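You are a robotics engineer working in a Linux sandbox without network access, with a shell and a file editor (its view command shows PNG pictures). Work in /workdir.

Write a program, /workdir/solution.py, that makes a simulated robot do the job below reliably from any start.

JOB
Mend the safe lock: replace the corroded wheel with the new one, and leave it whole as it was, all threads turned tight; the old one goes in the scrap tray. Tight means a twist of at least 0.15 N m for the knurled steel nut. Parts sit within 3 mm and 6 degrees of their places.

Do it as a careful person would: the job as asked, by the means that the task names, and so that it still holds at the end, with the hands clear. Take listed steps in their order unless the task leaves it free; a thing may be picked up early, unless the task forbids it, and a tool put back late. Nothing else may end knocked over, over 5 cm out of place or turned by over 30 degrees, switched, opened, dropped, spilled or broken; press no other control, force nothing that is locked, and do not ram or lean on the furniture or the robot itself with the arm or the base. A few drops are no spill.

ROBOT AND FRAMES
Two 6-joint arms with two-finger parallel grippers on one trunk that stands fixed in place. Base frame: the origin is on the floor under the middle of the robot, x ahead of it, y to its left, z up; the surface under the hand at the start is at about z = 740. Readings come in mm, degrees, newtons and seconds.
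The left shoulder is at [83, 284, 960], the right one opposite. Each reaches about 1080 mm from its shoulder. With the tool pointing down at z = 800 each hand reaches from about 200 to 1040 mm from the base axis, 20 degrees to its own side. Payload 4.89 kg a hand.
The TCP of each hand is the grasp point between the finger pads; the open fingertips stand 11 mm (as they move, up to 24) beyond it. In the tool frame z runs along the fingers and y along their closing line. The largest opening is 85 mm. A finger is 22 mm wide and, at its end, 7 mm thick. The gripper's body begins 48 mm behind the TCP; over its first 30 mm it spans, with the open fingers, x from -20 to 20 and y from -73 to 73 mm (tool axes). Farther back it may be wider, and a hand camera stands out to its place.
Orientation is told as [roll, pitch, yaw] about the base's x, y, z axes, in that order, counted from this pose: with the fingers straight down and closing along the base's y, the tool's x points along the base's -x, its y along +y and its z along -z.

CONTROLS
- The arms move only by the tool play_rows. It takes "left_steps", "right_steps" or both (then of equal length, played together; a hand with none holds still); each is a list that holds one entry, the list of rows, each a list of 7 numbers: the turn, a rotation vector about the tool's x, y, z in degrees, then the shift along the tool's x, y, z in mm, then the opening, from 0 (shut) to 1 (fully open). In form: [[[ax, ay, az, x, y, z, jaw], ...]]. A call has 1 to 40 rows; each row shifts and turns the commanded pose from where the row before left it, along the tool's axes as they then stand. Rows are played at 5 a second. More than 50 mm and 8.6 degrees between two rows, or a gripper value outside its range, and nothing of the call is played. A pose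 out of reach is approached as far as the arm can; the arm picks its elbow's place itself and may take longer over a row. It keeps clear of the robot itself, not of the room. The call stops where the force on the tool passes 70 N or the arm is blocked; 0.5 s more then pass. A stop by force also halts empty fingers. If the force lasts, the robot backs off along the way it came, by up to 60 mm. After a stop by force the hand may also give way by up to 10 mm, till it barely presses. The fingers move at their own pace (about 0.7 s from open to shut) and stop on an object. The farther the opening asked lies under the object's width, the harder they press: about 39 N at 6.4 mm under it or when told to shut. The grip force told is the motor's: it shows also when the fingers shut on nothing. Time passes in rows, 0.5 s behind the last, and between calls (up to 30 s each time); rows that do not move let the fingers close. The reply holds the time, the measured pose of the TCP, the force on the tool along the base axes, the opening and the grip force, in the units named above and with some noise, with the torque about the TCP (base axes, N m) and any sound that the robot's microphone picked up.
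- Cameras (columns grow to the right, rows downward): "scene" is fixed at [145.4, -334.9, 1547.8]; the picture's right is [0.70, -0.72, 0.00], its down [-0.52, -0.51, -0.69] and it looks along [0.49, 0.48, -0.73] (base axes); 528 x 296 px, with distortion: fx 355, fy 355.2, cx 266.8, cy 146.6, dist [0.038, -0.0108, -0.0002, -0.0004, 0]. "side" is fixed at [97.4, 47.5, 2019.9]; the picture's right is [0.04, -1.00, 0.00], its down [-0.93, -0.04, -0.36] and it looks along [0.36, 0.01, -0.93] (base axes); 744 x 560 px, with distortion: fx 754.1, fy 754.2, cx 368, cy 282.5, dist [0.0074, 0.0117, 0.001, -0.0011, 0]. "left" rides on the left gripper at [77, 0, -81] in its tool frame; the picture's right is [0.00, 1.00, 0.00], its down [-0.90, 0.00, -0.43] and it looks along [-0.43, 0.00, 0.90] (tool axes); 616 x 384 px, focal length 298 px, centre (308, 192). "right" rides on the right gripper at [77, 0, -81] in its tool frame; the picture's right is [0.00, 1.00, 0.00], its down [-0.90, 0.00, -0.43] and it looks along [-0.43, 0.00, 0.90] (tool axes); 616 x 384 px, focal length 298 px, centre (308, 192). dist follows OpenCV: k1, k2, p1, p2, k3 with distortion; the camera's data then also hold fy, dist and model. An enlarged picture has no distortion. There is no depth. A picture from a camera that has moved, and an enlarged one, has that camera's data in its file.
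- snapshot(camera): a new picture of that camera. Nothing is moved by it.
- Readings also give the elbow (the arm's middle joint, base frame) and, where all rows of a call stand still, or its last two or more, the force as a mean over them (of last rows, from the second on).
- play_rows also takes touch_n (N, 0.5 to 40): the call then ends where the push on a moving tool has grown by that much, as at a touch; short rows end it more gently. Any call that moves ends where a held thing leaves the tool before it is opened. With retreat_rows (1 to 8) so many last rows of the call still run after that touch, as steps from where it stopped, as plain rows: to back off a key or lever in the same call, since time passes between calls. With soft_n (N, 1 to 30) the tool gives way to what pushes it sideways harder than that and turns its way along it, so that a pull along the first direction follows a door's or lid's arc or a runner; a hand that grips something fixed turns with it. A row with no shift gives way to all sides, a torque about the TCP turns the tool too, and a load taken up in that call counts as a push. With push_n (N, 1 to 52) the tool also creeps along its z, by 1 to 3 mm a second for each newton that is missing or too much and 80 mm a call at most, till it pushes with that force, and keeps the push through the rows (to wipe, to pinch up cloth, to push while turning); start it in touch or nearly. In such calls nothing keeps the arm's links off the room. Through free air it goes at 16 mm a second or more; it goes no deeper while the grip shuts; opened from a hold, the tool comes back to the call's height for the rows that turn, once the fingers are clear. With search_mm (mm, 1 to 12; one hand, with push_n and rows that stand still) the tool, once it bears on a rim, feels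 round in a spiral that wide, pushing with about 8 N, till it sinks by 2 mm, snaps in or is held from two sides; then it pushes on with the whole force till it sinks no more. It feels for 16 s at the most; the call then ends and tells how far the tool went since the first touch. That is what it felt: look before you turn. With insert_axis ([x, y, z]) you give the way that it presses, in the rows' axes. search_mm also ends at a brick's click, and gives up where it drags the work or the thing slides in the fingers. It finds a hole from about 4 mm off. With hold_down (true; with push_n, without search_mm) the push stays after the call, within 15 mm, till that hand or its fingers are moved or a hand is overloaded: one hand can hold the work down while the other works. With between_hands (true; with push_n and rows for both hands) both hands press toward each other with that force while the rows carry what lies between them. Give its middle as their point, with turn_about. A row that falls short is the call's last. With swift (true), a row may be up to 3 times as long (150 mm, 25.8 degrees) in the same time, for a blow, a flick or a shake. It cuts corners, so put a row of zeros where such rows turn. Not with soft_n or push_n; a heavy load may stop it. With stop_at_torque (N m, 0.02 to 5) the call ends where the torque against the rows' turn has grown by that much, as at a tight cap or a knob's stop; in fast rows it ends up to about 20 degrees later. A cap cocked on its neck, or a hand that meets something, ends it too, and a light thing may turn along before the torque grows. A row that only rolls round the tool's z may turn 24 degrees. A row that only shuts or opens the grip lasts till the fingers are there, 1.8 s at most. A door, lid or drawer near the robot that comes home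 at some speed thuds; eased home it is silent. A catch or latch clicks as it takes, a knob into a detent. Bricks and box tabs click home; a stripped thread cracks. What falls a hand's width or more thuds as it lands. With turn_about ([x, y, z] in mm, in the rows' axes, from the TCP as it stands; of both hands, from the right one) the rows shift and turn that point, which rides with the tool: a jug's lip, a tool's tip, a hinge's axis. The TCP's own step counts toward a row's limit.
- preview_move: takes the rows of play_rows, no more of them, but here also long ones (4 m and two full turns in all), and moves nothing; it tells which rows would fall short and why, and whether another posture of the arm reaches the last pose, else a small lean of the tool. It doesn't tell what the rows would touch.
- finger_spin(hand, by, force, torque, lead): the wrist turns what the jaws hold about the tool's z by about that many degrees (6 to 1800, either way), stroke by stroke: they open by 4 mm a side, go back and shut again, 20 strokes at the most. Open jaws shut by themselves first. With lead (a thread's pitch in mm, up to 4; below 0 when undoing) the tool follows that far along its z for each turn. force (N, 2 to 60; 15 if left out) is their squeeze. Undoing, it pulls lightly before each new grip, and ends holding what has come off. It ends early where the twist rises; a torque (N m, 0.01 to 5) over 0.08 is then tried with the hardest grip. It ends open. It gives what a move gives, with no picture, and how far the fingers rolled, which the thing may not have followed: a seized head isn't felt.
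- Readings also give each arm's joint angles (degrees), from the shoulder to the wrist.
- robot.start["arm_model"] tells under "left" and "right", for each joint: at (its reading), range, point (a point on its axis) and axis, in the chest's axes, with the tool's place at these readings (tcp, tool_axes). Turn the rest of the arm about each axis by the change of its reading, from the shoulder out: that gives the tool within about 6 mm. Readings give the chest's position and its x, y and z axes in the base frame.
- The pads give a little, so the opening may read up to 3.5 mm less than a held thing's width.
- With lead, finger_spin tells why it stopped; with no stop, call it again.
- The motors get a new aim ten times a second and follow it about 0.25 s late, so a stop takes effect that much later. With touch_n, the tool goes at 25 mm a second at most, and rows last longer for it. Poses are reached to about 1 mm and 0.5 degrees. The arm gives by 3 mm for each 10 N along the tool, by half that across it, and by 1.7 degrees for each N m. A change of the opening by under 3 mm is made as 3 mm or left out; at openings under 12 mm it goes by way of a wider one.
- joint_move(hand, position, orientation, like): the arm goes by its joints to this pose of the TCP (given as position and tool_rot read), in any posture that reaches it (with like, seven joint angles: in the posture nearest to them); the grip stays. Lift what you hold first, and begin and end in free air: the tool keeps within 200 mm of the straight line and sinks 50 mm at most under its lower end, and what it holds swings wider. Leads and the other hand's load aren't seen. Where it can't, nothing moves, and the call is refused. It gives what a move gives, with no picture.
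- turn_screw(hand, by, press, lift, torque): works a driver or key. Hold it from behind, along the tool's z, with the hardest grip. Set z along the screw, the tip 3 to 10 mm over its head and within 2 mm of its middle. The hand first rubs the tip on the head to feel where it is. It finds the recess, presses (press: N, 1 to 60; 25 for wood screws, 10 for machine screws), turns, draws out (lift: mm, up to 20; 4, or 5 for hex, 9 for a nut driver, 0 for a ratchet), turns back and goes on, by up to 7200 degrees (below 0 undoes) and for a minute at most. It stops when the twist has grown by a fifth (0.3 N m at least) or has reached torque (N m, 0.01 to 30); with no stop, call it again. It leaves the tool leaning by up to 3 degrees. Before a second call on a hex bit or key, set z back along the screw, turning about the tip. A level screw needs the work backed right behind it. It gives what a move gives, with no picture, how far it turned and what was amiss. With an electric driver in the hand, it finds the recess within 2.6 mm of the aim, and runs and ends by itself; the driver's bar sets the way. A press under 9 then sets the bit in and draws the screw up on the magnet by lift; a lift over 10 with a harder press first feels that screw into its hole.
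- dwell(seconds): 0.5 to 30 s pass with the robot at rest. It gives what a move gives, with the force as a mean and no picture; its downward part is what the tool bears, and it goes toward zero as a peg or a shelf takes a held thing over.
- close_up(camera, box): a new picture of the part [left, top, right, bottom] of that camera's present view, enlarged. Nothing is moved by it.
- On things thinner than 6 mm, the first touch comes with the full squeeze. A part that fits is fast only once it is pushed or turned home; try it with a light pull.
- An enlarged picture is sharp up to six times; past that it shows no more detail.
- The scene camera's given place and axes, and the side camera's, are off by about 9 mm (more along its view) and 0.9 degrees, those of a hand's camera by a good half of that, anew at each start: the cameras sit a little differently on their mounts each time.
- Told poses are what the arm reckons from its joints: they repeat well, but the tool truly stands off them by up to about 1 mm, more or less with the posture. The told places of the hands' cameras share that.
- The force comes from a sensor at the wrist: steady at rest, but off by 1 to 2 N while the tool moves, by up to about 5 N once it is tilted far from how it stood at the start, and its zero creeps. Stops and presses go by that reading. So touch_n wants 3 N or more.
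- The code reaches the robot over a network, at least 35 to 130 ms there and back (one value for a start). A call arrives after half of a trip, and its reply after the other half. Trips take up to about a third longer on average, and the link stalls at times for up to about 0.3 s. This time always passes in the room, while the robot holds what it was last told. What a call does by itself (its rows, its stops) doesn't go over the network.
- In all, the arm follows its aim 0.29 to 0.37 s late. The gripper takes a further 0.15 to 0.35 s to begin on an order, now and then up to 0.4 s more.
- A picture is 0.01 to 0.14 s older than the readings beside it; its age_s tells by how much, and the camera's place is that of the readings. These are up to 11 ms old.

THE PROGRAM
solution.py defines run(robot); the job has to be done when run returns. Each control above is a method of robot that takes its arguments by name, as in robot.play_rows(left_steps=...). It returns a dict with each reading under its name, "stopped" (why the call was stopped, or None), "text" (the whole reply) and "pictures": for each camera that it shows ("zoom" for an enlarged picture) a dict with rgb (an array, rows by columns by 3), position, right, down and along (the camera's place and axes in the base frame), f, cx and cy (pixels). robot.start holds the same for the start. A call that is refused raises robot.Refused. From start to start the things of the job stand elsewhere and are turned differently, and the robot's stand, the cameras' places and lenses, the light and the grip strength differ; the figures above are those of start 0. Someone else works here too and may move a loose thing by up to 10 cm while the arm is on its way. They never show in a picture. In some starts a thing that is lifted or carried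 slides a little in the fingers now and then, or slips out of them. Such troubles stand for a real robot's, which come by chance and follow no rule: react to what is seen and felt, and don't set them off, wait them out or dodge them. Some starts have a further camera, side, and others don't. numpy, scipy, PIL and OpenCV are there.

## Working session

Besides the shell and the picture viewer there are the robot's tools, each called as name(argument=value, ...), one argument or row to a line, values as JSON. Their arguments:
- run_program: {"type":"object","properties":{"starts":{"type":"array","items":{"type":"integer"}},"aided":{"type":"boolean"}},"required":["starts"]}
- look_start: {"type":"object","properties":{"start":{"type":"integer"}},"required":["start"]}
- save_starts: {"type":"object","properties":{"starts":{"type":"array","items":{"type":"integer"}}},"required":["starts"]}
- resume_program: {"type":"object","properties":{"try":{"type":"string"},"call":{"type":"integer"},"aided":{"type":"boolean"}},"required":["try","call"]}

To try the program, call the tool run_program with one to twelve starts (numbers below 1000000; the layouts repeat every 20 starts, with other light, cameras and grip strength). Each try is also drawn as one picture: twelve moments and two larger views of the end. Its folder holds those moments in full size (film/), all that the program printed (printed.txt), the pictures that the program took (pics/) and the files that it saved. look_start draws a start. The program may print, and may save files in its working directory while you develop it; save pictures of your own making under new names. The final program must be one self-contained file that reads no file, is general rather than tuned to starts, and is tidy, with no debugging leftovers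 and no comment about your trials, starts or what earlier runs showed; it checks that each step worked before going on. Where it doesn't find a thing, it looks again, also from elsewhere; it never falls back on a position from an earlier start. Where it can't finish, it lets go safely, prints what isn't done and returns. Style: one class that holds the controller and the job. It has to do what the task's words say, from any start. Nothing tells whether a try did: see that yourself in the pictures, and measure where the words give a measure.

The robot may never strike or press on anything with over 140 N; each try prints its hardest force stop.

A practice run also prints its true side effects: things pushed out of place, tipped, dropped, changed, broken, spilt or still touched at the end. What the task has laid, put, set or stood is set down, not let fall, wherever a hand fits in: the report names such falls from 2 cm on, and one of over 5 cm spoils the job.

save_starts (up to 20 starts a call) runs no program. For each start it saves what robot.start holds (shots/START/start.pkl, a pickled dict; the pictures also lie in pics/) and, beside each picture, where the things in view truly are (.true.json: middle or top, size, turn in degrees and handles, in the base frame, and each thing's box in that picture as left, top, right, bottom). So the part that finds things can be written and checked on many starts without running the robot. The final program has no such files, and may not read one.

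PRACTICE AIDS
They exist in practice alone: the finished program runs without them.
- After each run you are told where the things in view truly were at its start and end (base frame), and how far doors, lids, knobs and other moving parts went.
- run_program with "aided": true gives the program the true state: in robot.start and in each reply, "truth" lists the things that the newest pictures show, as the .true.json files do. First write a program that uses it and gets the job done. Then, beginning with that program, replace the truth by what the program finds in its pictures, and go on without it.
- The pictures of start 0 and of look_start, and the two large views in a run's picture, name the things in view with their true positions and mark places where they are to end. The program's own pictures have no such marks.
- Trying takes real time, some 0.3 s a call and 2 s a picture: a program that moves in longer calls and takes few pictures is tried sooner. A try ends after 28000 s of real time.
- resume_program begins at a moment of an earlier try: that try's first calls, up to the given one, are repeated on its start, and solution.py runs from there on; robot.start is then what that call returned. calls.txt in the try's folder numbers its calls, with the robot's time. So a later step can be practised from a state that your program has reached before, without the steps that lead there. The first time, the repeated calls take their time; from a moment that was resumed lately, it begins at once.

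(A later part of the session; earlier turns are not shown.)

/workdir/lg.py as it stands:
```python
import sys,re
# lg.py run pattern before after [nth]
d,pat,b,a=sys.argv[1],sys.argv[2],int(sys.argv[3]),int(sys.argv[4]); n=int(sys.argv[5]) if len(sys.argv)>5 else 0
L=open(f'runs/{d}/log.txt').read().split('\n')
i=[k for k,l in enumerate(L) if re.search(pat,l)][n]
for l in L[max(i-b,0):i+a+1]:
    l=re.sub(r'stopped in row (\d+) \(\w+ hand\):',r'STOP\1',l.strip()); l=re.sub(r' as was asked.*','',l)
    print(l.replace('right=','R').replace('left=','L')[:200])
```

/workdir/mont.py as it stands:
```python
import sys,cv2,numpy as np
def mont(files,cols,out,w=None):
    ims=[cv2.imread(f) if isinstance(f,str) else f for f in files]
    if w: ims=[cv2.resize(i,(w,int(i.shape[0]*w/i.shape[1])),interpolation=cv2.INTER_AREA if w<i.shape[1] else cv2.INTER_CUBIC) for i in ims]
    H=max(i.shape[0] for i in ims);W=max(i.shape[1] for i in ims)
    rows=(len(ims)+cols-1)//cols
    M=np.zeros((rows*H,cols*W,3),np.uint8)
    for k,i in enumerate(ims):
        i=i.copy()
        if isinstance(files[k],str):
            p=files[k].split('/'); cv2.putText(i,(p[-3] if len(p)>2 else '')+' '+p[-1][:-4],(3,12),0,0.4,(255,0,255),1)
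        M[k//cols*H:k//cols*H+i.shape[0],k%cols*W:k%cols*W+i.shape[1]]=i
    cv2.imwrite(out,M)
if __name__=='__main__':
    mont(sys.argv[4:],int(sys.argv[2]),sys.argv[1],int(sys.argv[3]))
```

```bash
cd /workdir && sed -n 1,420p dev/d_ctrl.py
```

```text
# ---------------------------------------------------------------- the job

TABLE = 740.0  # nominal; each hand feels for the true height, and z is counted from there
WIDE_OPEN = 85.0
WRIST_OFFSET = 127.0
WRIST_SWING = 163.0
ARM_LENGTH = 785.0
PITCH = 1.0
THREAD_LENGTH = 6.5
TIGHT = 0.15
ATTEMPTS = 8
LEVEL = (6, 6, 0.15, 0.1, 0.1, 4)
UPRIGHT = (8, 8, 8, 0.5, 0.5, 4)
LOOSE = (6, 6, 6, 10, 10, 10)
PINCHED = (3, 1, 3, 0.7, 8, 8)
VANTAGES = ((-30, 0, 0), (0, 60, -90), (0, -60, 90), (-220, 0, 0), (-60, 250, 0), (-60, -250, 0))


class Setback(Exception):
    """A step did not work out."""


class LockMender:
    """The controller of the two arms, and the job that it does with them."""

    def __init__(self, robot):
        self.robot = robot
        self.readings = dict(robot.start)
        self.hands = [self.new_hand("left", 1), self.new_hand("right", -1)]
        self.hand = self.hands[0]
        self.load = None
        self.held = None
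        self.spots = None
        self.room = None

        self.body = lock_shape()
        self.nuts = [new_nut(stud) for stud in STUDS]
        self.cover = new_cover()
        self.arm = new_arm()
        self.cam = new_wheel("drive cam", 3, "steel", CAM_NOTCH)
        self.wheels = [new_wheel("wheel", level) for level in (2, 1, 0)]
        self.spare = new_wheel("new wheel", 2)
        self.parts = [*self.nuts, self.cover, self.arm, self.cam, *self.wheels, self.spare]
        self.lock = new_thing("lock", self.body)
        self.tray = new_tray()
        for part in self.parts:
            self.set_seated(part, part is not self.spare)

    def new_hand(self, side, sign):
        chest = np.array(self.readings["chest axes"]).T
        shoulder = chest @ self.readings["arm_model"][side]["point"][0]
        self.hand = SimpleNamespace(side=side, sign=sign, table=TABLE, mount=np.eye(4),
                                    shoulder=shoulder + self.readings["chest position"],
                                    opening=WIDE_OPEN, calibrated=False)
        self.hand.aim = self.tool()
        self.hand.lens = make_view(self.readings["pictures"][side], np.eye(4), TABLE)
        self.hand.camera = np.linalg.inv(self.tool()) @ self.hand.lens.told
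        return self.hand

    # ------------------------------------------------------------ readings and moves

    def call(self, control, **arguments):
        try:
            reply = getattr(self.robot, control)(**arguments)
        except self.robot.Refused as refusal:
            raise Setback(f"{control} was refused: {refusal}") from refusal
        self.readings.update(reply)
        return reply

    def reading(self, name):
        return np.array(self.readings[f"{self.hand.side}_{name}"], float)

    def tool(self):
        """The hand's measured pose, with its z toward the wrist."""
        roll, pitch, yaw = self.reading("tool_rot")
        return frame(self.reading("position") - self.hand.table * UP, yaw, pitch, roll)

    def play(self, poses, opening=None, **options):
        """Play one row for each pose; tell whether something stopped them."""
        hand = self.hand
        hand.opening = hand.opening if opening is None else opening
        for first in range(0, len(poses), 40):
            start, rows = hand.aim, []
            for pose in poses[first:first + 40]:
                step = np.round(step_between(hand.aim, pose) * [-1, 1, -1, -1, 1, -1], 4).tolist()
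                rows.append([*step[3:], *step[:3], hand.opening / WIDE_OPEN])
                hand.aim = pose
            stopped = self.call("play_rows", **{f"{hand.side}_steps": [rows]}, **options)["stopped"]
            self.track_aim(start, stopped, options)
            if self.load and self.reading("gripper_width") < 5:
                part = self.load
                self.let_go(part.width + 12)
                raise Setback(f"the {part.name} slipped out of the fingers")
            if stopped:
                return True
        return False

    def track_aim(self, start, stopped, options):
        """Keep the estimate of the commanded pose, from which the next row counts."""
        aim, tool = self.hand.aim, self.tool()
        if stopped and "touch_n" in options:
            way = unit(aim[:3, 3] - start[:3, 3])
            aim = moved_to(aim, aim[:3, 3] + way * (way @ (tool[:3, 3] - aim[:3, 3])))
        error = step_between(aim, tool)
        adrift = np.abs(error).max() > 2.5 or "measured" in (stopped or "")
        self.hand.aim = tool if adrift or "search_mm" in options else aim @ twist(0.3 * error)

    def move(self, goal, opening=None, pace=30.0, **options):
        return self.play(between(self.hand.aim, goal, pace), opening, **options)

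    def lift(self, height, pace=8.0, **options):
        return self.move(raised(self.hand.aim, height), pace=pace, **options)

    def jaws(self, opening):
        self.play([self.hand.aim], opening)

    def let_go(self, opening):
        if self.load:
            self.load.pose = self.pose_of(self.load)
            self.load = None
        self.jaws(opening)
        self.hand.aim = self.tool()

    def bearing(self, place):
        """The hand's heading at this place when its wrist is in the middle of its range."""
        x, y = (place[:2] - self.hand.shoulder[:2])
        aside = np.arcsin(min(WRIST_OFFSET / np.hypot(x, y), 1))
        return np.degrees(np.arctan2(y, x) + self.hand.sign * aside)

    def winding(self, pose):
        """How far the wrist is wound from the middle of its range at this pose."""
        return wrapped(yaw_of(pose) - self.bearing(pose[:3, 3]))

    def overreach(self, pose):
        """How much farther from the shoulder this pose lies than the arm reaches."""
        x, y, z = apply(pose, [0, 0, 242]) + TABLE * UP - self.hand.shoulder
        return np.hypot(np.sqrt(abs(x * x + y * y - WRIST_OFFSET ** 2)) - 100, z) - ARM_LENGTH

    def can_reach(self, pose):
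        return abs(self.winding(pose)) < WRIST_SWING and self.overreach(pose) < 15

    def travel(self, goal, opening=None):
        """Go to a pose over all that is in the way; a load is carried no higher than need be."""
        if np.abs(step_between(self.hand.aim, goal)).max() < 1.5 and opening == self.hand.opening:
            return
        ends = []
        for pose in (self.hand.aim, goal):
            roll, pitch, yaw = Rotation.from_matrix(pose[:3, :3]).as_euler("xyz", degrees=True)
            bearing = self.bearing(pose[:3, 3])
            ends.append([*pose[:3, 3], bearing + wrapped(yaw - bearing), pitch, roll])
        change = np.subtract(*ends)
        count = 2 + int(max(np.linalg.norm(change[:2]) / 30, np.abs(change[3:]).sum() / 8))
        way = [frame(stop[:3], *stop[3:]) for stop in np.linspace(*ends, count)]
        if np.abs(change[[0, 1, 3, 4, 5]]).max() > 6:
            obstacles = self.surroundings().points
            way = [raised(pose, self.headroom(pose, obstacles)) for pose in way]
        way = [self.hand.aim, way[0], *way, way[-1], goal]
        self.play([pose for a, b in zip(way, way[1:]) for pose in between(a, b, 35)], opening)
        if np.abs(step_between(goal, self.tool())).max() > 5:
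            raise Setback(f"the {self.hand.side} hand did not get to where it was sent")

    def headroom(self, pose, obstacles):
        """How much higher than this pose the hand has to pass."""
        points = apply(pose, [[x, 0, -finger_length(0)] for x in (-11, 11)])
        floor = 90.0
        if self.load and tilt_of(pose) < 35:
            points = np.vstack([points, apply(pose @ self.held, self.load.shape.points)])
            reach = max(np.linalg.norm(points[:, :2] - pose[:2, 3], axis=1).max(), 35) + 22
            near = np.linalg.norm(obstacles[:, :2] - pose[:2, 3], axis=1) < reach
            floor = obstacles[near, 2].max(initial=24) + 8
        return max(floor - points[:, 2].min(), 0)

    def rest(self):
        self.travel(frame([560, 420 * self.hand.sign, 320]), WIDE_OPEN)

    def use(self, hand):
        if hand is not self.hand:
            self.rest()
            self.hand = hand

    def use_nearest(self, *poses):
        """Work with the hand that reaches these poses best."""
        def stretch(hand):
            distance = max(np.linalg.norm(pose[:2, 3] - hand.shoulder[:2]) for pose in poses)
            return distance - 60 * (hand is self.hand)
        self.use(min(self.hands, key=stretch))

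    # ------------------------------------------------------------ what lies where

    def set_seated(self, part, seated):
        if part.seated and not seated:
            part.pose = self.pose_of(part)
        part.seated = seated
        shown = [*self.nuts, self.cover] if self.cover.seated else self.parts
        self.lock.period = 180 if self.cover.seated else 360
        self.lock.shape = joined(self.body, *[placed(p.shape, p.seat) for p in shown if p.seated])

    def pose_of(self, thing):
        if thing is self.load:
            return self.tool() @ self.held
        if thing.seated and self.lock.pose is not None:
            return self.lock.pose @ thing.seat
        return thing.pose

    def surroundings(self, but=None):
        """One model of all known things but this one and the load."""
        things = [thing for thing in (self.lock, self.tray, *self.parts)
                  if thing is not self.load and thing is not but
                  and not (thing.seated and but is self.lock)]
        return joined(model(), *[
            placed(self.body if thing is self.lock else thing.shape, self.pose_of(thing))
            for thing in things if self.pose_of(thing) is not None])

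    def crowding(self, pose, opening, obstacles):
        """How many of these points the hand would come down on."""
        below = pose[:3, 3] - 1e5 * UP
        return hidden(obstacles, below, placed(hand_shape(opening), pose).solids).sum()

    # ------------------------------------------------------------ looking

    def look(self, points=None):
        """A picture from the hand's camera: all of it, or enlarged around these points."""
        hand = self.hand
        if points is None:
            picture = self.call("snapshot", camera=hand.side)["pictures"][hand.side]
        else:
            hand.lens.pose = self.tool() @ hand.camera @ hand.mount
            box = box_around(hand.lens, points)
            picture = self.call("close_up", camera=hand.side, box=box)["pictures"]["zoom"]
        fingers = placed(gripper_shape(self.reading("gripper_width")), self.tool())
        return make_view(picture, hand.mount, hand.table, fingers.solids)

    def face(self, target, distance, heading=0.0, pitch=10.0, aside=0.0):
        """Bring the empty hand's camera to bear on a point, as well as the arm reaches."""
        sight = apply(self.hand.camera, [aside, -0.1 * distance, distance])
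        goal = frame(target, heading, pitch) @ frame(-sight)
        inward = unit((self.hand.shoulder - target) * [1, 1, 0])
        self.travel(frame(1.2 * max(self.overreach(goal), 0) * inward) @ goal, WIDE_OPEN)

    def survey(self):
        """Find the lock, set both hands by it, and map the bare table before it."""
        self.use(self.hands[1])
        self.search(self.lock, np.array([620.0, 0, 0]))
        for hand in reversed(self.hands):
            self.use(hand)
            self.calibrate()
        lock = self.lock.pose[:3, 3]
        self.face(lock - [170, 0, 0], 420)
        places, bare, _ = clutter(self.look(), lock - [170, 0, 0])
        room = 3.0 * ndimage.distance_transform_edt(bare)[::4, ::4]
        places = places[::4, ::4]
        keep = (room > 35) & (places[..., 0] < lock[0] - 80)
        self.spots, self.room = places[keep], room[keep]
        self.search(self.spare, lock)
        self.search(self.tray, lock)

    def calibrate(self):
        """Learn how the hand's camera sits, and how high the table is, from the shut lock."""
        hand, lock = self.hand, self.lock
        views, poses = [], []
        for heading, pitch, aside in ((125, 0, 40), (50, 25, -40), (0, -12, 40), (-50, 25, 40),
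                                      (-125, 0, -40)):
            target = apply(lock.pose, [0, 0, 50])
            self.face(target, 200, self.bearing(target) + heading, pitch, aside)
            view = self.look(apply(lock.pose, 1.25 * lock.shape.points))
            guesses = [raised(lock.pose, height) for height in range(-16, 17, 4)]
            score, pose = recognise(view, lock, guesses, 30, UPRIGHT)
            if score > lock.sure:
                views.append(view)
                poses.append(pose)
        if len(views) < 4:
            raise Setback(f"the {hand.side} camera did not make out the lock")
        for _ in range(2):
            hand.mount, lock.pose = fit_mount(views, lock.shape, poses)
            for view in views:
                view.pose = view.told @ hand.mount
            poses = [fit([view], lock.shape, lock.pose, (2, 2, 2, 0.5, 0.5, 1)) for view in views]
        knob = frame(lock.pose[:3, 3] * [1, 1, 0] + (KNOB_TOP + finger_length(0)) * UP)
        self.travel(raised(knob, lock.pose[2, 3] + 8), 0)
        if not self.lift(-16, 1.0, touch_n=4):
            raise Setback("the cover's knob was not felt")
        hand.table += self.tool()[2, 3] - knob[2, 3]
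        hand.aim = moved_to(hand.aim, [*hand.aim[:2, 3], knob[2, 3]])
        hand.calibrated = True
        lock.pose = raised(lock.pose, -lock.pose[2, 3])

    def search(self, thing, near):
        """Look for a thing all over the table, from several places, and note where it is."""
        known = self.surroundings(thing)
        slack = UPRIGHT if thing.seat is None else LOOSE
        for attempt, (x, y, heading) in enumerate(VANTAGES):
            centre = np.array([max(near[0] + x, 330), near[1] + y, 0])
            self.use_nearest(frame(centre))
            self.face(centre, 400, heading)
            for spot in hiding_places(thing, self.look(), centre, near * [1, 1, 0], known):
                self.face(centre, 400, heading)
                view = self.look(spot + edge(circle(thing.radius + 40), 0).points)
                finds = [recognise(view, thing, along_sight(thing, turns, spot, view.pose[:3, 3]),
                                   45, slack, known=known)
                         for turns in ways_to_lie(thing, tumbled=attempt > 0)]
                poses = [pose for score, pose in finds if score > thing.sure]
                if poses and thing is not self.lock:
                    poses = self.cross_checked(thing, poses, view, slack, known)
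                if poses:
                    thing.pose = self.steadied(thing, poses[0])
                    return
        raise Setback(f"the {thing.name} was not found")

    def cross_checked(self, thing, poses, view, slack, known):
        """Those of the poses that a look from another side bears out; the best first."""
        middle = np.maximum(apply(poses[0], thing.middle), [-np.inf, -np.inf, 0])
        self.face(middle, 400, 90 if view.pose[1, 3] > middle[1] else -90, 5)
        views = [view, self.look(np.vstack([apply(pose, thing.shape.points) for pose in poses]))]
        views[1].screens += known.solids
        finds = []
        for pose in poses:
            pose = fit(views, thing.shape, pose, slack)
            scores = [likeness(each, thing.shape, pose) for each in views]
            if min(scores) > thing.sure and apply(pose, thing.shape.points)[:, 2].min() > -2.5:
                finds.append((np.mean(scores) + 0.02 * pose[2, 2], pose))
        return best_first(finds)

    def steadied(self, thing, pose):
        """Of the poses that look the same, the one nearest to the thing's last."""
        last = self.pose_of(thing)
        last = np.eye(4) if last is None else last
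        change = last[:3, :3].T @ pose[:3, :3]
        spin = np.degrees(np.arctan2(change[0, 1] - change[1, 0], change[0, 0] + change[1, 1]))
        return pose @ frame(yaw=thing.period * round(spin / thing.period) if thing.period else spin)

    def look_at(self, thing):
        """An enlarged picture of where a thing is expected, with all that may hide it there."""
        view = self.look(apply(self.pose_of(thing), thing.shape.points))
        if thing is not self.load:
            view.screens += self.surroundings(thing).solids
            if self.load:
                view.screens += placed(self.load.shape, self.pose_of(self.load)).solids
        return view

    def follow_load(self):
        """Look how the load sits in the fingers; tell whether it was seen."""
        part, tool = self.load, self.tool()
        guesses = [tool @ frame([0, 0, sag - 20], pitch=pitch) @ frame([0, 0, 20]) @ self.held
                   for sag in (0, -4) for pitch in (0, -8, 8, -18, 18)]
        score, pose = recognise(self.look_at(part), part, guesses, 12, PINCHED, tool)
        if score > part.sure:
            self.held = np.linalg.inv(tool) @ self.steadied(part, pose)
        return score > part.sure

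    def follow(self, thing):
        """Look from where the hand is whether a thing is still there, and note how it lies."""
        score, pose = recognise(self.look_at(thing), thing, [thing.pose], 12, LEVEL,
                                least=0.05 if self.load else 0.25)
        if score > thing.sure:
            thing.pose = self.steadied(thing, pose)
        return score > thing.sure

    def inspect(self, thing, heading=0):
        """A thing's pose by two close looks, or None if it is not about where it is expected."""
        expected, slack, heights = self.pose_of(thing), LOOSE, (0, -4, 4)
        if thing.seat is None:
            expected, slack, heights = frame([*expected[:2, 3], 0], yaw_of(expected)), LEVEL, [0]
        guesses = [raised(expected, height) @ frame(yaw=yaw)
                   for height in heights for yaw in (0, -8, 8)]
        views = []
        for aside in (-50, 50):
            self.face(apply(expected, thing.middle), 200, heading, 0, aside)
            views.append(self.look_at(thing))
        pose = best_first([recognise(view, thing, guesses, 12, slack) for view in views])[0]
        pose = fit(views, thing.shape, pose, slack, doubt=1.2)
        scores = [likeness(view, thing.shape, pose) for view in views]
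        seen = np.mean(scores) > thing.sure and min(scores) > thing.sure - 0.1
        return self.steadied(thing, pose) if seen else None

    def locate(self, thing):
        """Measure with the empty hand where a thing is, and search if it has gone."""
        pose = self.inspect(thing)
        if pose is None:
            self.search(thing, apply(thing.pose, thing.middle))
            pose = self.inspect(thing)
        thing.pose = thing.pose if pose is None else pose

    def sits_right(self, part):
        """Look whether a part sits in its place; if not, it counts as loose."""
        self.locate(self.lock)
        for heading in (0, 45):
            pose = self.inspect(part, heading)
            if pose is not None:
                error = step_between(self.pose_of(part), pose)
                if np.linalg.norm(error[:3]) < 2.2 and np.linalg.norm(error[3:]) < 4.5:
                    return True
        self.set_seated(part, False)
        part.pose = part.pose if pose is None else pose
        return False

    # ------------------------------------------------------------ taking and setting down

    def grasps(self, part):
        """Hand poses that take the part as it lies, with its width there; the best first."""
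        pose = self.pose_of(part)
        if tilt_of(pose) < 40:
            spins = (0, 180) if part is self.arm else (0, 20, -20, 180, 45, -45, 135, -135, 90, -90)
            options = [(pose @ frame(yaw=spin) @ part.grip, part.width) for spin in spins]
        else:
            point, width = part.pinch
            if part is self.arm:
                axes = [pose[:3, 1]]
            elif tilt_of(pose) > 168:
                axes = [frame(yaw=yaw)[:3, 1] for yaw in (0, 45, -45, 90)]
            else:
                axes = [unit(np.cross(UP, pose[:3, 2]))]
            options = []
            for lean in (-33, 0, 20):
                for axis in (*axes, *np.negative(axes)):
                    over = frame(apply(pose, point), np.degrees(np.arctan2(-axis[0], axis[1])),
                                 roll=np.degrees(np.arcsin(axis[2])))
                    if lean == 0 or over[:3, 0] @ pose[:3, 2] < 0.25:
                        back = frame([0, 0, finger_length(width) - 5])
```

```bash
cd /workdir && sed -n 420,900p dev/d_ctrl.py
```

```text
                        back = frame([0, 0, finger_length(width) - 5])
                        options.append((over @ frame(pitch=lean) @ back, width))
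        obstacles = self.surroundings(part).points
        options = [option for option in options if self.can_reach(option[0])]
        if not options:
            raise Setback(f"the {part.name} lies out of reach")
        return sorted(options, key=lambda o: self.crowding(o[0], o[1] + 7, obstacles) // 6)

    def approach(self, part):
        """Bring the open fingers around a part, looking at it on the way; give its width."""
        watched = self.lock if part.seated else part
        for attempt in range(5):
            if attempt or not part.seated:
                self.locate(watched)
            options = self.grasps(part)
            grasp, width = options[part.misses // 2 % len(options)]
            self.travel(grasp @ frame([0, 0, 28]), width + 9)
            expected = self.pose_of(part)
            if not self.follow(watched):
                part.misses += attempt > 0
            elif np.abs(step_between(expected, self.pose_of(part))).max() < 6:
                grasp = self.pose_of(part) @ np.linalg.inv(expected) @ grasp
                self.move(grasp @ frame([0, 0, 17]))
                if self.move(grasp, pace=2.5, touch_n=4):
                    self.move(self.hand.aim @ frame([0, 0, 1.3 + width / 100]))
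                return width
        raise Setback(f"the {part.name} could not be approached")

    def grip(self, part, width):
        self.jaws(0)
        if not width - 4 < self.reading("gripper_width") < width + 2:
            self.jaws(width + 9)
            part.misses += 1
            raise Setback(f"the fingers missed the {part.name}")

    def take_up(self, part):
        self.held = np.linalg.inv(self.tool()) @ self.pose_of(part)
        self.set_seated(part, False)
        self.load, part.misses = part, 0

    def pick(self, part):
        """Take a part from wherever it is, and see how it sits in the fingers."""
        width = self.approach(part)
        x, y, height = step_between(self.lock.pose @ part.seat, self.pose_of(part))[:3]
        on_guide = np.hypot(x, y) < 3 and height < part.rise
        if on_guide and part.threaded:
            self.unscrew(part, height)
        else:
            self.grip(part, width)
        self.take_up(part)
        if self.lift(part.rise - height + 5 if on_guide else 12, 4, touch_n=9):
            raise Setback(f"the {part.name} does not come free")
        self.follow_load()

    def set_down(self, goal):
        """Lower the load till it rests with the hand at about the goal, and let go."""
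        self.travel(raised(goal, 30))
        self.lift(-20, 4, touch_n=4)
        touched = self.move(raised(goal, -9), pace=1.5, touch_n=4)
        if not touched or self.tool()[2, 3] > goal[2, 3] + 13:
            self.lift(25)
            return False
        self.lift(0.7)
        self.let_go(self.reading("gripper_width").item() + 10)
        self.lift(25)
        return True

    def resting_grasps(self, part, spot):
        """Hand poses that rest the load on a spot, as near to upright as the wrist can turn it."""
        axis = self.held[:3, 2]
        pitch = -np.degrees(np.arctan2(axis[0], axis[2]))
        if abs(pitch) < 30:
            facing = yaw_of(self.lock.pose) - yaw_of(frame(pitch=pitch) @ self.held)
            headings = [facing + turn for turn in (0, 45, -45, 90, -90)]
        else:
            pitch += 360 * (pitch < -150)
            aside = -70 if pitch > 0 else 110
            headings = [self.bearing(spot) + self.hand.sign * (aside + turn) for turn in (-20, 15)]
            while not -40 < pitch < 100 and not (part.notch and pitch > 0):
                pitch -= 90 * np.sign(pitch)
        for heading in headings:
            turn = frame(yaw=heading, pitch=min(pitch, 75))
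            lowest = apply(turn @ self.held, part.shape.points)[:, 2].min()
            pose = moved_to(turn, spot - [*apply(turn @ self.held, part.middle)[:2], lowest])
            if self.can_reach(pose):
                yield pose

    def set_aside(self, part):
        """Set the load down on a bare spot near the lock."""
        obstacles = self.surroundings().points
        distances = np.linalg.norm(self.spots[:, None, :2] - obstacles[::3, :2], axis=2)
        room = np.minimum(self.room, (distances - 0.45 * obstacles[::3, 2]).min(1))
        away = np.linalg.norm(self.spots - self.lock.pose[:3, 3], axis=1)
        tried = []
        for index in np.argsort(away + 20 * np.maximum(part.radius + 35 - room, 0))[:300]:
            spot = self.spots[index]
            if len(tried) == 3 or any(np.linalg.norm(spot - other) < 90 for other in tried):
                continue
            goals = [goal for goal in self.resting_grasps(part, spot)
                     if not self.crowding(raised(goal, -10), 65, obstacles)]
            if goals and self.set_down(goals[0]):
                return
            tried += [spot] * bool(goals)
        raise Setback(f"there is no room to set the {part.name} down")

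    # ------------------------------------------------------------ fitting

    def feed(self, part, depth, heading=None):
        """Lower the load onto its guide till it is no more than depth above its seat."""
        def goal():
            seat = self.lock.pose @ part.seat
            if heading is not None:
                seat = frame(seat[:3, 3], heading + yaw_of(self.held))
            return seat @ np.linalg.inv(self.held)

        self.travel(raised(goal(), part.rise + 8))
        for _ in range(4):
            if not (self.follow(self.lock) and self.follow_load()):
                raise Setback(f"the lock or the {part.name} over it could not be made out")
            self.move(raised(goal(), part.rise + 2))
            self.lift(-part.rise - 5, 3 if part is self.cover else 1.5, touch_n=5)
            for options in ({"push_n": 7}, {"push_n": 7, "search_mm": 2}):
                if self.tool()[2, 3] > goal()[2, 3] + depth:
                    self.play([self.hand.aim] * 8, **options)
            if self.tool()[2, 3] <= goal()[2, 3] + depth:
                return
            self.lift(goal()[2, 3] + part.rise + 8 - self.hand.aim[2, 3], 3)
        raise Setback(f"the {part.name} does not go onto its seat")

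    def stroke(self, turn, lead=0.0, pace=23.0, **options):
        """Roll the hand about its own axis; a turn above 0 is the way that undoes a nut."""
        shares = np.linspace(0, 1, 2 + int(abs(turn) / pace))[1:]
        poses = [self.hand.aim @ frame([0, 0, lead * share * turn / 360], share * turn)
                 for share in shares]
        return self.play(poses, **options)

    def rewind(self, nut, winding):
        """Open the fingers, centre them on the nut and roll the wrist back for a stroke."""
        self.let_go(nut.width + 8)
        self.move(frame(nut.pose[:3, 3], yaw_of(self.hand.aim)) @ nut.grip)
        self.stroke(winding - self.winding(self.hand.aim))

    def is_fast(self):
        """Pull lightly at the nut in the fingers to feel whether its thread holds it."""
        height, pulled = self.tool()[2, 3], 0
        while pulled < 8 and (pulled < 2 or self.reading("contact_force")[2] > -3.5):
            self.play([raised(self.hand.aim, 1)] * 2)
            pulled += 1
            if self.tool()[2, 3] > height + 1.8:
                return False
        self.lift(-pulled)
        return True

    def unscrew(self, nut, height):
        """Undo a nut that stands so high over its seat, till it is loose in the fingers."""
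        nut.pose = self.pose_of(nut)
        self.set_seated(nut, False)
        advance = PITCH * WRIST_SWING / 180
        for strokes in range(1, 16):
            self.rewind(nut, -WRIST_SWING)
            self.grip(nut, nut.width)
            self.stroke(2 * WRIST_SWING, lead=PITCH)
            if height + strokes * advance > THREAD_LENGTH - 2.5 and not self.is_fast():
                nut.pose = self.tool() @ np.linalg.inv(nut.grip)
                return
            if height + strokes * advance < THREAD_LENGTH:
                nut.pose = raised(nut.pose, advance)
        raise Setback("a nut does not come off its thread")

    def start_thread(self, nut):
        """Turn the held nut about its stud, under a light push, till the thread takes it."""
        stud = (self.lock.pose @ nut.seat)[:3, 3]
        for _ in range(4):
            self.feed(nut, THREAD_LENGTH + 1.2, self.bearing(stud) + WRIST_SWING - 3)
            axis = self.hand.aim @ self.held
            self.play([axis @ frame(yaw=-8 * row) @ np.linalg.inv(self.held)
                       for row in range(1, 41)], push_n=5)
            if self.is_fast():
                return
            self.lift(8)
        raise Setback("a nut does not take its thread")

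    def tighten(self, nut):
        """Run a started nut down and turn it tight, with what margin the grip can give."""
        seat = (self.lock.pose @ nut.seat)[2, 3]
        for _ in range(12):
            self.rewind(nut, WRIST_SWING)
            self.grip(nut, nut.width)
            nut.pose = raised(nut.pose, max(-PITCH * WRIST_SWING / 180, seat - nut.pose[2, 3]))
            stiff = self.stroke(-2 * WRIST_SWING, lead=PITCH, pace=15, stop_at_torque=0.1)
            if stiff and any(self.wring(nut, TIGHT + margin) for margin in (0.1, 0.05, 0.02, 0)):
                return
        raise Setback("a nut does not come tight")

    def wring(self, nut, torque):
        """Turn a nut on; tell whether the twist rose to this torque."""
        self.rewind(nut, 60)
        reply = self.call("finger_spin", hand=self.hand.side, by=120, force=30, torque=torque,
                          lead=PITCH)
        self.let_go(nut.width + 8)
        return "rose to the torque" in reply["text"]

    # ------------------------------------------------------------ the steps of the job

    def take_out(self, part):
        self.use_nearest(self.lock.pose, self.pose_of(part))
        self.pick(part)
        self.set_aside(part)

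    def pick_upright(self, part, goal):
        """Take a part by its top, turning it on the table first where that is needed."""
        for _ in range(6):
            self.use_nearest(goal, self.pose_of(part))
            self.pick(part)
            there = goal @ np.linalg.inv(self.held)
            crowded = self.crowding(there, part.width + 4, self.surroundings().points) > 12
            awkward = part.period and (crowded or not self.can_reach(there))
            if tilt_of(self.held) < 6 and not awkward:
                return
            self.set_aside(part)
        raise Setback(f"the {part.name} could not be turned upright")

    def scrap(self, part):
        """Lay a part in the scrap tray, unless it lies there."""
        self.use_nearest(self.tray.pose, self.pose_of(part))
        if self.lies_in_tray(part):
            return
        floor = apply(self.tray.pose, [0, 0, TRAY_FLOOR])
        self.pick_upright(part, frame(floor, yaw_of(self.lock.pose)))
        for goal in self.resting_grasps(part, floor):
            self.travel(raised(goal, 45))
            if not self.follow(self.tray):
                raise Setback("the scrap tray is no longer where it was")
            if self.set_down(goal):
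                break
        if self.load or not self.lies_in_tray(part):
            raise Setback(f"the {part.name} did not come to lie in the tray")

    def lies_in_tray(self, part):
        self.locate(self.tray)
        if not part.seated:
            self.locate(part)
        middle = apply(np.linalg.inv(self.tray.pose) @ self.pose_of(part), part.middle)
        return (np.abs(middle) < [34, 24, 14]).all()

    def put_in(self, part):
        seat = self.lock.pose @ part.seat
        self.pick_upright(part, seat)
        if part.threaded:
            self.start_thread(part)
            self.tighten(part)
        else:
            self.feed(part, 1.8)
            self.let_go(part.width + 8)
        self.set_seated(part, True)
        self.lift(25)
        if not self.sits_right(part):
            raise Setback(f"the {part.name} does not sit right")

    def persist(self, step, *arguments):
        """Do a step; after a setback put the load down, look again and start it anew."""
        for attempt in range(ATTEMPTS):
            try:
                if attempt:
                    self.recover()
                    if self.hand.calibrated:
                        self.locate(self.lock)
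                return step(*arguments)
            except Setback as setback:
                if attempt == ATTEMPTS - 1:
                    raise
                print(f"Starting the step anew: {setback}.")

    def recover(self):
        """Leave the hand empty and clear of the work."""
        if self.load and self.lift(10, 2, touch_n=9):
            self.lift(-3)
            self.let_go(self.load.width + 8)
        if self.load:
            self.set_aside(self.load)
        self.jaws(min(self.reading("gripper_width").item() + 6, WIDE_OPEN))
        self.lift(20)

    def find_bolt_side(self):
        """Shut, the lock looks the same from two sides; open, it shows which is which."""
        self.face(apply(self.lock.pose, self.lock.middle), 200, pitch=0)
        view, about = self.look_at(self.lock), frame(yaw=180)
        same, turned = (recognise(view, self.lock, [pose], 12, LEVEL)[0]
                        for pose in (self.lock.pose, self.lock.pose @ about))
        if turned > max(same, self.lock.sure):
            self.lock.pose, self.cover.pose = self.lock.pose @ about, self.cover.pose @ about

    def is_corroded(self, wheel):
        self.locate(self.lock)
        return tint_of(self.look_at(wheel), wheel.patch, self.pose_of(wheel)) == "rust"

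    def mend(self):
        self.persist(self.survey)
        removed = [*self.nuts, self.cover, self.arm, self.cam]
        for part in removed:
            self.persist(self.take_out, part)
            if part is self.cover:
                self.persist(self.find_bolt_side)
        for wheel in self.wheels:
            if self.persist(self.is_corroded, wheel):
                break
            self.persist(self.take_out, wheel)
            removed.append(wheel)
        else:
            raise Setback("no wheel looks corroded")
        wheel.name, wheel.tint = "corroded wheel", "rust"
        self.spare.seat, self.spare.rise = wheel.seat, wheel.rise
        self.persist(self.scrap, wheel)
        for part in (self.spare, *reversed(removed)):
            self.persist(self.put_in, part)
        self.persist(self.scrap, wheel)
        self.persist(self.rest)

    def run(self):
        try:
            self.mend()
            print("The lock is mended and shut, and the corroded wheel lies in the scrap tray.")
        except Setback as setback:
            loose = ", ".join(part.name for part in self.parts if not part.seated)
            print(f"The job is not done: {setback}. Not in the lock: {loose}.")
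            for step in (self.recover, self.rest):
                try:
                    step()
                except Setback as further:
                    print(f"The hand stays where it is: {further}.")
                    return


def run(robot):
    LockMender(robot).run()
```

```bash
cd /workdir && cat dev/e_dev.py; cat dev/x_torque.py; cat dev/ed.py; cat dev/lg.py
```

```text
# ======================= development only =======================
import pickle, time, traceback, functools, os
def log(*a):
    with open("log.txt","a") as f: f.write(" ".join(map(str,a))+"\n")
def ps(P):
    if P is None: return 'None'
    r,p,y=Rotation.from_matrix(P[:3,:3]).as_euler('xyz',degrees=True)
    return '[%.1f %.1f %.1f|r%.1f p%.1f y%.1f]'%(*P[:3,3],r,p,y)
def brief(a):
    if isinstance(a,SimpleNamespace): return getattr(a,'name',getattr(a,'side','ns'))
    if isinstance(a,np.ndarray): return ps(a) if a.shape==(4,4) else str(np.round(a,1)) if a.size<7 else 'arr'
    return '%.1f'%a if isinstance(a,float) else str(a)
_recognise=recognise
def recognise(view,thing,guesses,radius,*a,**k):
    t=time.process_time(); s,P=_recognise(view,thing,guesses,radius,*a,**k)
    log('      rec #%d'%view.n,thing.name,'%.2f'%s,ps(P),'n=%d %.1fs'%(len(guesses),time.process_time()-t))
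    im=np.ascontiguousarray(view.rgb[:,:,::-1].astype(np.uint8))
    if P is not None:
        p,_,_,c=edge_offsets(view,placed(thing.shape,P),.35)
        for q,w in zip(project(view,p),c): cv2.circle(im,(int(q[0]*16),int(q[1]*16)),16,(0,255,0) if w>.4 else (255,0,255),-1,cv2.LINE_AA,4)
    cv2.putText(im,'%d %s %.2f'%(view.n,thing.name,s),(4,22),0,.7,(0,255,255),2); view.best=max(s,getattr(view,'best',0))
    if s>=view.best: cv2.imwrite('r%03d.jpg'%view.n,im)
    return s,P
class Dev(LockMender):
    n=0; calls=0; depth=0
    def call(s,control,**k):
        r=super().call(control,**k); s.calls+=1
        if control not in('snapshot','close_up'):
            l=s.readings;h=s.hand.side
            log('        c%d'%s.calls,*[f'{a}={len(b[0]) if "steps" in a else b}'.replace('_steps','') for a,b in k.items() if a!='hand'],'t%.0f'%l['time_s'],ps(s.tool()),'F',*l[h+'_contact_force'],'Tz',l[h+'_ft_torque'][2],'w',l[h+'_gripper_width'],l[h+'_grip_force'],
                *[x.replace('the force on the tool changed by as much','TOUCH')[:75] for x in r['text'].split('chest axes')[1].split('\n')[1:]])
        return r
    def look(s,points=None):
        v=super().look(points); s.n+=1; v.n=s.n
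        pickle.dump(dict(rgb=v.rgb.astype(np.uint8),told=v.told,pose=v.pose,focal=v.focal,centre=v.centre,screens=v.screens,tool=s.tool(),hand=s.hand.side,table=s.hand.table,truth=s.readings.get('truth')),open('v%03d.pkl'%s.n,'wb'))
        return v
    def save(s):
        d={k:v for k,v in s.__dict__.items() if k not in('robot','readings')}
        pickle.dump(d,open('state%d.pkl'%s.calls,'wb')); log('STATE',s.calls)
    def calibrate(s):
        r=super().calibrate(); log('CAL',s.hand.side,np.round(step_between(np.eye(4),s.hand.mount),2),'table %.2f'%s.hand.table,ps(s.lock.pose)); return r
    def follow_load(s):
        r=super().follow_load(); log('      held',ps(s.held)); return r
    def truth(s,t,P):
        T=[x for x in s.readings.get('truth') or [] if t.name.split()[-1] in x['name'].split()[-1:] and 'centre' in x]
        if not T or P is None: return ''
        c=apply(P,t.middle)+[0,0,740]; x=min(T,key=lambda x:np.linalg.norm(x['centre']-c))
        return 'err %s true tilt %s yaw %s'%(np.round(c-x['centre'],1),x['tilt'],x['yaw']+90)
    def inspect(s,t,*a):
        r=super().inspect(t,*a); log('     inspect',t.name,ps(r),s.truth(t,r if r is not None else s.pose_of(t))); return r
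    def cross_checked(s,t,*a):
        r=super().cross_checked(t,*a); log('     cross',t.name,*map(ps,r),s.truth(t,r[0] if r else a[0][0])); return r
_fm=fit_mount
def fit_mount(*a):
    r=_fm(*a); log('      mount',np.round(step_between(np.eye(4),r[0]),2),ps(r[1])); return r
def traced(name):
    f=getattr(Dev,name)
    def g(s,*a,**k):
        log(' '*s.depth+name.upper(),*map(brief,a)); s.depth+=1
        try:
            r=f(s,*a,**k)
            if r is not None: log(' '*s.depth+name,'->',brief(r))
            return r
        except Setback as e:
            if not hasattr(e,'told'): e.told=1; log('!!! SETBACK',name,e)
            raise
        finally: s.depth-=1
    setattr(Dev,name,g)
for _n in 'search locate sits_right approach pick set_down set_aside feed is_fast unscrew start_thread tighten wring take_out pick_upright scrap put_in recover is_corroded'.split():
    if hasattr(Dev,_n): traced(_n)
def run(robot):
    t=time.time()
    try: Dev(robot).run()
    except Exception: log(traceback.format_exc()); print(traceback.format_exc()[-600:])
    log('END real %.0f cpu %.0f'%(time.time()-t,time.process_time()))
def _mend(s):
    s.use(s.hands[1]); s.search(s.lock,np.array([620.0,0,0])); s.use_nearest(s.lock.pose); s.calibrate()
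    nut=s.nuts[0]; s.approach(nut); nut.pose=s.pose_of(nut)
    log('TRUTH',s.readings['truth'])
    def rep(tag):
        T=[t for t in s.readings['truth'] if 'nut' in str(t.get('name'))]
        log('RESULT',tag,'wind %.1f'%s.winding(s.tool()),'T',s.reading('ft_torque')[2],[ [v for k,v in t.items() if 'turn' in k or 'yaw' in k] for t in T])
    def step(d): s.play([s.hand.aim@frame(yaw=d)])
    s.rewind(nut,0); rep('open'); s.grip(nut,22); rep('gripped')
    for k in range(14): step(2); rep('loosen')
    for k in range(34): step(-2); rep('tighten')
    s.rewind(nut,0); rep('open'); s.grip(nut,22)
    for k in range(10): step(5); rep('loosen')
    s.stroke(60); rep('loose')
    for tq in (0.16,0.25):
        s.rewind(nut,60)
        r=s.call("finger_spin", hand=s.hand.side, by=180, force=30, torque=tq, lead=PITCH); s.let_go(30); rep('spin %s %s'%(tq,r['text'].split('fingers rolled')[1][:90].replace('\n',' ')))
        s.rewind(nut,0); s.grip(nut,22); s.stroke(90); rep('loose')
    for tq,pace in ((0.16,2),(0.16,6),(0.1,15),(0.25,2)):
        s.rewind(nut,60); s.grip(nut,22)
        st=s.stroke(-160,pace=pace,stop_at_torque=tq); rep('stop %s %s %s'%(tq,pace,st))
        s.rewind(nut,0); s.grip(nut,22); s.stroke(70); rep('loose')
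    s.let_go(30); s.lift(30)
Dev.mend=_mend
def sub(f,*pairs):
    s=open('/workdir/dev/'+f).read()
    for a,b in zip(pairs[::2],pairs[1::2]):
        assert s.count(a)==1,(s.count(a),a)
        s=s.replace(a,b)
    open('/workdir/dev/'+f,'w').write(s)
def fn(f,name,new):
    import re
    s=open('/workdir/dev/'+f).read()
    m=re.search(r'^( *)def '+name+r'\(',s,re.M); ind=m.group(1)
    e=re.compile(r'^ {0,%d}(def |class |# -|[A-Z_]+ =)'%len(ind),re.M).search(s,m.end())
    end=e.start() if e else len(s)
    old=s[m.start():end]; tail=old[len(old.rstrip('\n')):]
    s=s[:m.start()]+(new.strip('\n')+tail if new.strip() else '')+s[end:]
    open('/workdir/dev/'+f,'w').write(s)cat: dev/lg.py: No such file or directory
```

```bash
cd /workdir && cat lg.py st.py rv.py dev/t8.py; ls runs | tail -30; ls runs/015_start6 | head -20; cat runs/015_start6/printed.txt; grep -n "SEARCH\|cross\|rec #" runs/015_start6/log.txt | head -80
```

```text
import sys,re
# lg.py run pattern before after [nth]
d,pat,b,a=sys.argv[1],sys.argv[2],int(sys.argv[3]),int(sys.argv[4]); n=int(sys.argv[5]) if len(sys.argv)>5 else 0
L=open(f'runs/{d}/log.txt').read().split('\n')
i=[k for k,l in enumerate(L) if re.search(pat,l)][n]
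for l in L[max(i-b,0):i+a+1]:
    l=re.sub(r'stopped in row (\d+) \(\w+ hand\):',r'STOP\1',l.strip()); l=re.sub(r' as was asked.*','',l)
    print(l.replace('right=','R').replace('left=','L')[:200])
import sys,re,glob,numpy as np,collections
F=collections.defaultdict(list); S=collections.defaultdict(list)
for d in sorted(glob.glob(f'runs/{sys.argv[1]}*/log.txt')):
    L=open(d).read().split('\n'); cur=None
    for l in L:
        m=re.match(r' *FEED (\D+) ',l)
        if m: cur=[d.split('start')[1].split('/')[0]+':']; F[m.group(1)].append(cur); continue
        if cur is not None:
            if 'search_mm' in l: cur.append('S')
            elif 'push_n=7' in l: cur.append('P')
            elif 'touch_n=5' in l: cur.append('t')
            elif re.match(r' *[A-Z_]{4,}',l): cur=None
        m=re.match(r' *rec #\d+ (\D+) (\d\.\d\d) .* n=(\d+)',l)
        if m and int(m.group(3))<12: S[m.group(1),int(m.group(3))].append(float(m.group(2)))
for k,v in F.items(): print(k,' '.join(''.join(c) for c in v))
for k,v in sorted(S.items()): print(k,len(v),np.sort(v)[:6],np.median(v))
import sys,glob,pickle,os,cv2,numpy as np
from mont import mont
ims=[]
for a in sys.argv[1:]:
    d,ns=a.split(':')
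    for n in ns.split(','):
        f=f'runs/{d}/r{int(n):03d}.jpg'
        if os.path.exists(f): im=cv2.imread(f)
        else:
            im=np.ascontiguousarray(pickle.load(open(f'runs/{d}/v{int(n):03d}.pkl','rb'))['rgb'][:,:,::-1]); cv2.putText(im,n,(4,22),0,.7,(0,255,255),2)
        ims.append(im)
mont(ims,min(3,len(ims)),'pics/m.png',520 if len(ims)>4 else 616)
import sys,re,glob,pickle; sys.path.insert(0,'/workdir/dev'); sys.path.insert(0,'/workdir')
from final import *
from mont import mont
def lv(d,n):
    v=SimpleNamespace(**pickle.load(open(f'{d}/v{n:03d}.pkl','rb'))); v.rgb=v.rgb.astype(np.float32); v.slopes={}; return v
def recs(pat,name,n=None):
    for f in sorted(glob.glob(f'/workdir/runs/{pat}*/log.txt')):
        for l in open(f):
            m=re.match(r' *rec #(\d+) (\D+) (\d\.\d\d) \[(\S+) (\S+) (\S+)\|r(\S+) p(\S+) y(\S+)\] n=(\d+)',l)
            if m and m.group(2)==name and (n is None or int(m.group(10))==n):
                x,y,z,r,p,yw=map(float,m.groups()[3:9]); yield f[:-8],int(m.group(1)),float(m.group(3)),frame([x,y,z],yw,p,r)
if __name__=='__main__':
    ims=[]; sh=nut_shape(); seen=set()
    for d,n,s,P in recs('011','nut',9):
        z0=0 if P[2,3]<20 else 62
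        if s<.6 or (d,z0) in seen: continue
        seen.add((d,z0))
        v=lv(d,n); eye=v.pose[:3,3]; c=apply(P,[0,0,10]); c=eye+(c-eye)*(eye[2]-z0-10)/(eye[2]-c[2])
        Q=fit([v],sh,frame(c-10*UP),(3,3,.01,.01,.01,.01))
        px=project(v,c); k=3; M=np.array([[k,0,210-k*px[0]],[0,k,210-k*px[1]]])
        im=cv2.warpAffine(v.rgb[:,:,::-1].astype(np.uint8),M,(420,420),flags=cv2.INTER_CUBIC) if 0 else None
        k=1.6; M=np.array([[k,0,200-k*px[0]],[0,k,200-k*px[1]]]); im=cv2.warpAffine(v.rgb[:,:,::-1].astype(np.uint8),M,(400,400),flags=cv2.INTER_CUBIC)
        p,a,o,cl=edge_offsets(v,placed(sh,Q),.35)
        for q in project(v,p)[::2]: q=M@[*q,1]; cv2.circle(im,(int(q[0]*16),int(q[1]*16)),16,(255,0,255),-1,cv2.LINE_AA,4)
        ims.append(im)
        loc=apply(np.linalg.inv(Q),p); r=np.round(np.hypot(loc[:,0],loc[:,1])*2)/2; out=np.sign((a[:,:2]*loc[:,:2]).sum(1))
        key=[(rr,round(z) if z in (0,4,13) or abs(z-round(z))<1e-2 else -1) for rr,z in zip(r,loc[:,2])]
        print(d[-6:],n,z0,'z err %.1f'%(P[2,3]-z0),' '.join('%s:%.2f(%.1f)'%('r%.1fz%d'%kk,np.average((o*out)[[x==kk for x in key]],weights=cl[[x==kk for x in key]]+1e-6),cl[[x==kk for x in key]].mean()) for kk in sorted(set(key))))
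    mont(ims[:12],4,'/workdir/pics/m.png',400)
012_start11
012_start12
012_start13
012_start14
012_start15
012_start16
012_start17
012_start18
012_start19
012_start6
013_start1
013_start11
013_start15
013_start18
013_start2
014_start1
014_start4
015_start0
015_start1
015_start10
015_start11
015_start15
015_start18
015_start2
015_start3
015_start5
015_start6
015_start7
015_start9
016_start1
calls.txt
film
film.png
log.txt
pics
printed.txt
r002.jpg
r003.jpg
r004.jpg
r005.jpg
r006.jpg
r007.jpg
r008.jpg
r009.jpg
r010.jpg
r011.jpg
r012.jpg
r015.jpg
r016.jpg
r017.jpg
Starting the step anew: the drive cam does not come free.
The lock is mended and shut, and the corroded wheel lies in the scrap tray.
2:SEARCH lock [620.   0.   0.]
4:      rec #2 lock 0.70 [735.1 19.7 0.4|r0.5 p0.1 y0.1] n=90 1.2s
6:      rec #3 lock 0.65 [734.8 20.4 -0.3|r-0.2 p0.4 y-0.1] n=9 0.5s
8:      rec #4 lock 0.71 [735.6 18.8 -1.2|r-0.5 p0.7 y-0.2] n=9 0.5s
10:      rec #5 lock 0.66 [735.7 18.9 0.1|r0.3 p0.2 y0.2] n=9 0.6s
12:      rec #6 lock 0.69 [735.0 18.1 -0.5|r0.2 p-0.0 y-0.1] n=9 0.6s
14:      rec #7 lock 0.70 [734.6 18.7 -0.4|r0.2 p-0.7 y0.1] n=9 0.6s
22:      rec #8 lock 0.66 [733.6 13.4 10.3|r-0.3 p0.0 y-0.0] n=9 0.5s
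24:      rec #9 lock 0.72 [732.0 21.0 11.5|r-0.5 p0.7 y-0.0] n=9 0.5s
26:      rec #10 lock 0.72 [728.6 25.6 9.3|r0.1 p0.1 y0.0] n=9 0.6s
28:      rec #11 lock 0.70 [736.9 22.1 12.2|r0.2 p-0.1 y-0.0] n=9 0.6s
30:      rec #12 lock 0.71 [741.4 20.9 10.2|r0.1 p-0.0 y-0.1] n=9 0.6s
37:SEARCH new wheel [735.   19.9   0. ]
39:      rec #15 new wheel 0.00 None n=4 0.1s
40:      rec #15 new wheel 0.00 None n=4 0.1s
41:      rec #15 new wheel 0.00 None n=64 0.2s
42:      rec #15 new wheel 0.00 None n=64 0.2s
43:      rec #16 new wheel 0.00 None n=4 0.1s
44:      rec #16 new wheel 0.00 None n=4 0.1s
45:      rec #16 new wheel 0.00 None n=64 0.2s
46:      rec #16 new wheel 0.00 None n=64 0.2s
47:      rec #17 new wheel 0.00 None n=4 0.1s
48:      rec #17 new wheel 0.00 None n=4 0.1s
49:      rec #17 new wheel 0.00 None n=64 0.2s
50:      rec #17 new wheel 0.00 None n=64 0.2s
51:      rec #18 new wheel 0.00 None n=4 0.1s
52:      rec #18 new wheel 0.36 [1017.3 67.6 27.7|r-173.7 p-2.2 y-178.8] n=4 0.1s
53:      rec #18 new wheel 0.55 [925.1 42.1 57.1|r-17.0 p-46.1 y-153.9] n=64 0.3s
54:      rec #18 new wheel 0.49 [927.0 51.4 61.3|r-167.8 p-47.5 y166.7] n=64 0.3s
56:     cross new wheel err [ 335.5 -180.7   39. ] true tilt 0 yaw 0.0
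58:      rec #20 new wheel 0.00 None n=4 0.1s
59:      rec #20 new wheel 0.00 None n=4 0.1s
60:      rec #20 new wheel 0.00 None n=64 0.2s
61:      rec #20 new wheel 0.00 None n=64 0.2s
62:      rec #21 new wheel 0.00 None n=4 0.1s
63:      rec #21 new wheel 0.00 None n=4 0.1s
64:      rec #21 new wheel 0.00 None n=64 0.2s
65:      rec #21 new wheel 0.00 None n=64 0.2s
66:      rec #22 new wheel 0.00 None n=4 0.1s
67:      rec #22 new wheel 0.00 None n=4 0.1s
68:      rec #22 new wheel 0.00 None n=64 0.2s
69:      rec #22 new wheel 0.00 None n=64 0.2s
70:      rec #23 new wheel 0.32 [1026.5 65.8 21.3|r-12.0 p-5.6 y-2.1] n=4 0.2s
71:      rec #23 new wheel 0.00 None n=4 0.1s
72:      rec #23 new wheel 0.46 [924.1 41.0 58.3|r-27.8 p-41.7 y-138.5] n=64 0.3s
73:      rec #23 new wheel 0.00 None n=64 0.2s
74:      rec #24 new wheel 0.00 None n=4 0.1s
75:      rec #24 new wheel 0.00 None n=4 0.1s
76:      rec #24 new wheel 0.00 None n=64 0.2s
77:      rec #24 new wheel 0.00 None n=64 0.2s
78:      rec #25 new wheel 0.00 None n=4 0.1s
79:      rec #25 new wheel 0.00 None n=4 0.1s
80:      rec #25 new wheel 0.00 None n=64 0.2s
81:      rec #25 new wheel 0.00 None n=64 0.2s
82:      rec #26 new wheel 0.35 [1047.5 61.8 3.5|r-5.6 p2.2 y-8.5] n=4 0.2s
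83:      rec #26 new wheel 0.33 [1038.7 68.0 9.7|r179.7 p-0.2 y-179.4] n=4 0.2s
84:      rec #26 new wheel 0.00 None n=64 0.2s
85:      rec #26 new wheel 0.00 None n=64 0.2s
86:      rec #27 new wheel 0.00 None n=4 0.1s
87:      rec #27 new wheel 0.00 None n=4 0.1s
88:      rec #27 new wheel 0.00 None n=64 0.2s
89:      rec #27 new wheel 0.16 [877.7 68.7 21.4|r139.8 p-31.2 y-74.0] n=64 0.2s
91:      rec #29 new wheel 0.00 None n=4 0.1s
92:      rec #29 new wheel 0.00 None n=4 0.1s
93:      rec #29 new wheel 0.00 None n=64 0.2s
94:      rec #29 new wheel 0.00 None n=64 0.2s
95:      rec #30 new wheel 0.00 None n=4 0.1s
96:      rec #30 new wheel 0.00 None n=4 0.1s
97:      rec #30 new wheel 0.00 None n=64 0.2s
98:      rec #30 new wheel 0.00 None n=64 0.2s
99:      rec #31 new wheel 0.29 [1008.0 3.0 -2.4|r-5.9 p7.1 y5.6] n=4 0.2s
100:      rec #31 new wheel 0.42 [980.2 10.3 23.4|r-176.0 p12.8 y-111.7] n=4 0.2s
101:      rec #31 new wheel 0.28 [999.7 7.1 6.8|r-7.0 p18.5 y-1.2] n=64 0.3s
102:      rec #31 new wheel 0.00 None n=64 0.2s
103:      rec #32 new wheel 0.00 None n=4 0.1s
104:      rec #32 new wheel 0.00 None n=4 0.1s
105:      rec #32 new wheel 0.33 [967.4 30.7 19.7|r-39.8 p28.0 y-61.6] n=64 0.3s
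106:      rec #32 new wheel 0.00 None n=64 0.2s
107:      rec #33 new wheel 0.00 None n=4 0.1s
108:      rec #33 new wheel 0.00 None n=4 0.1s
```

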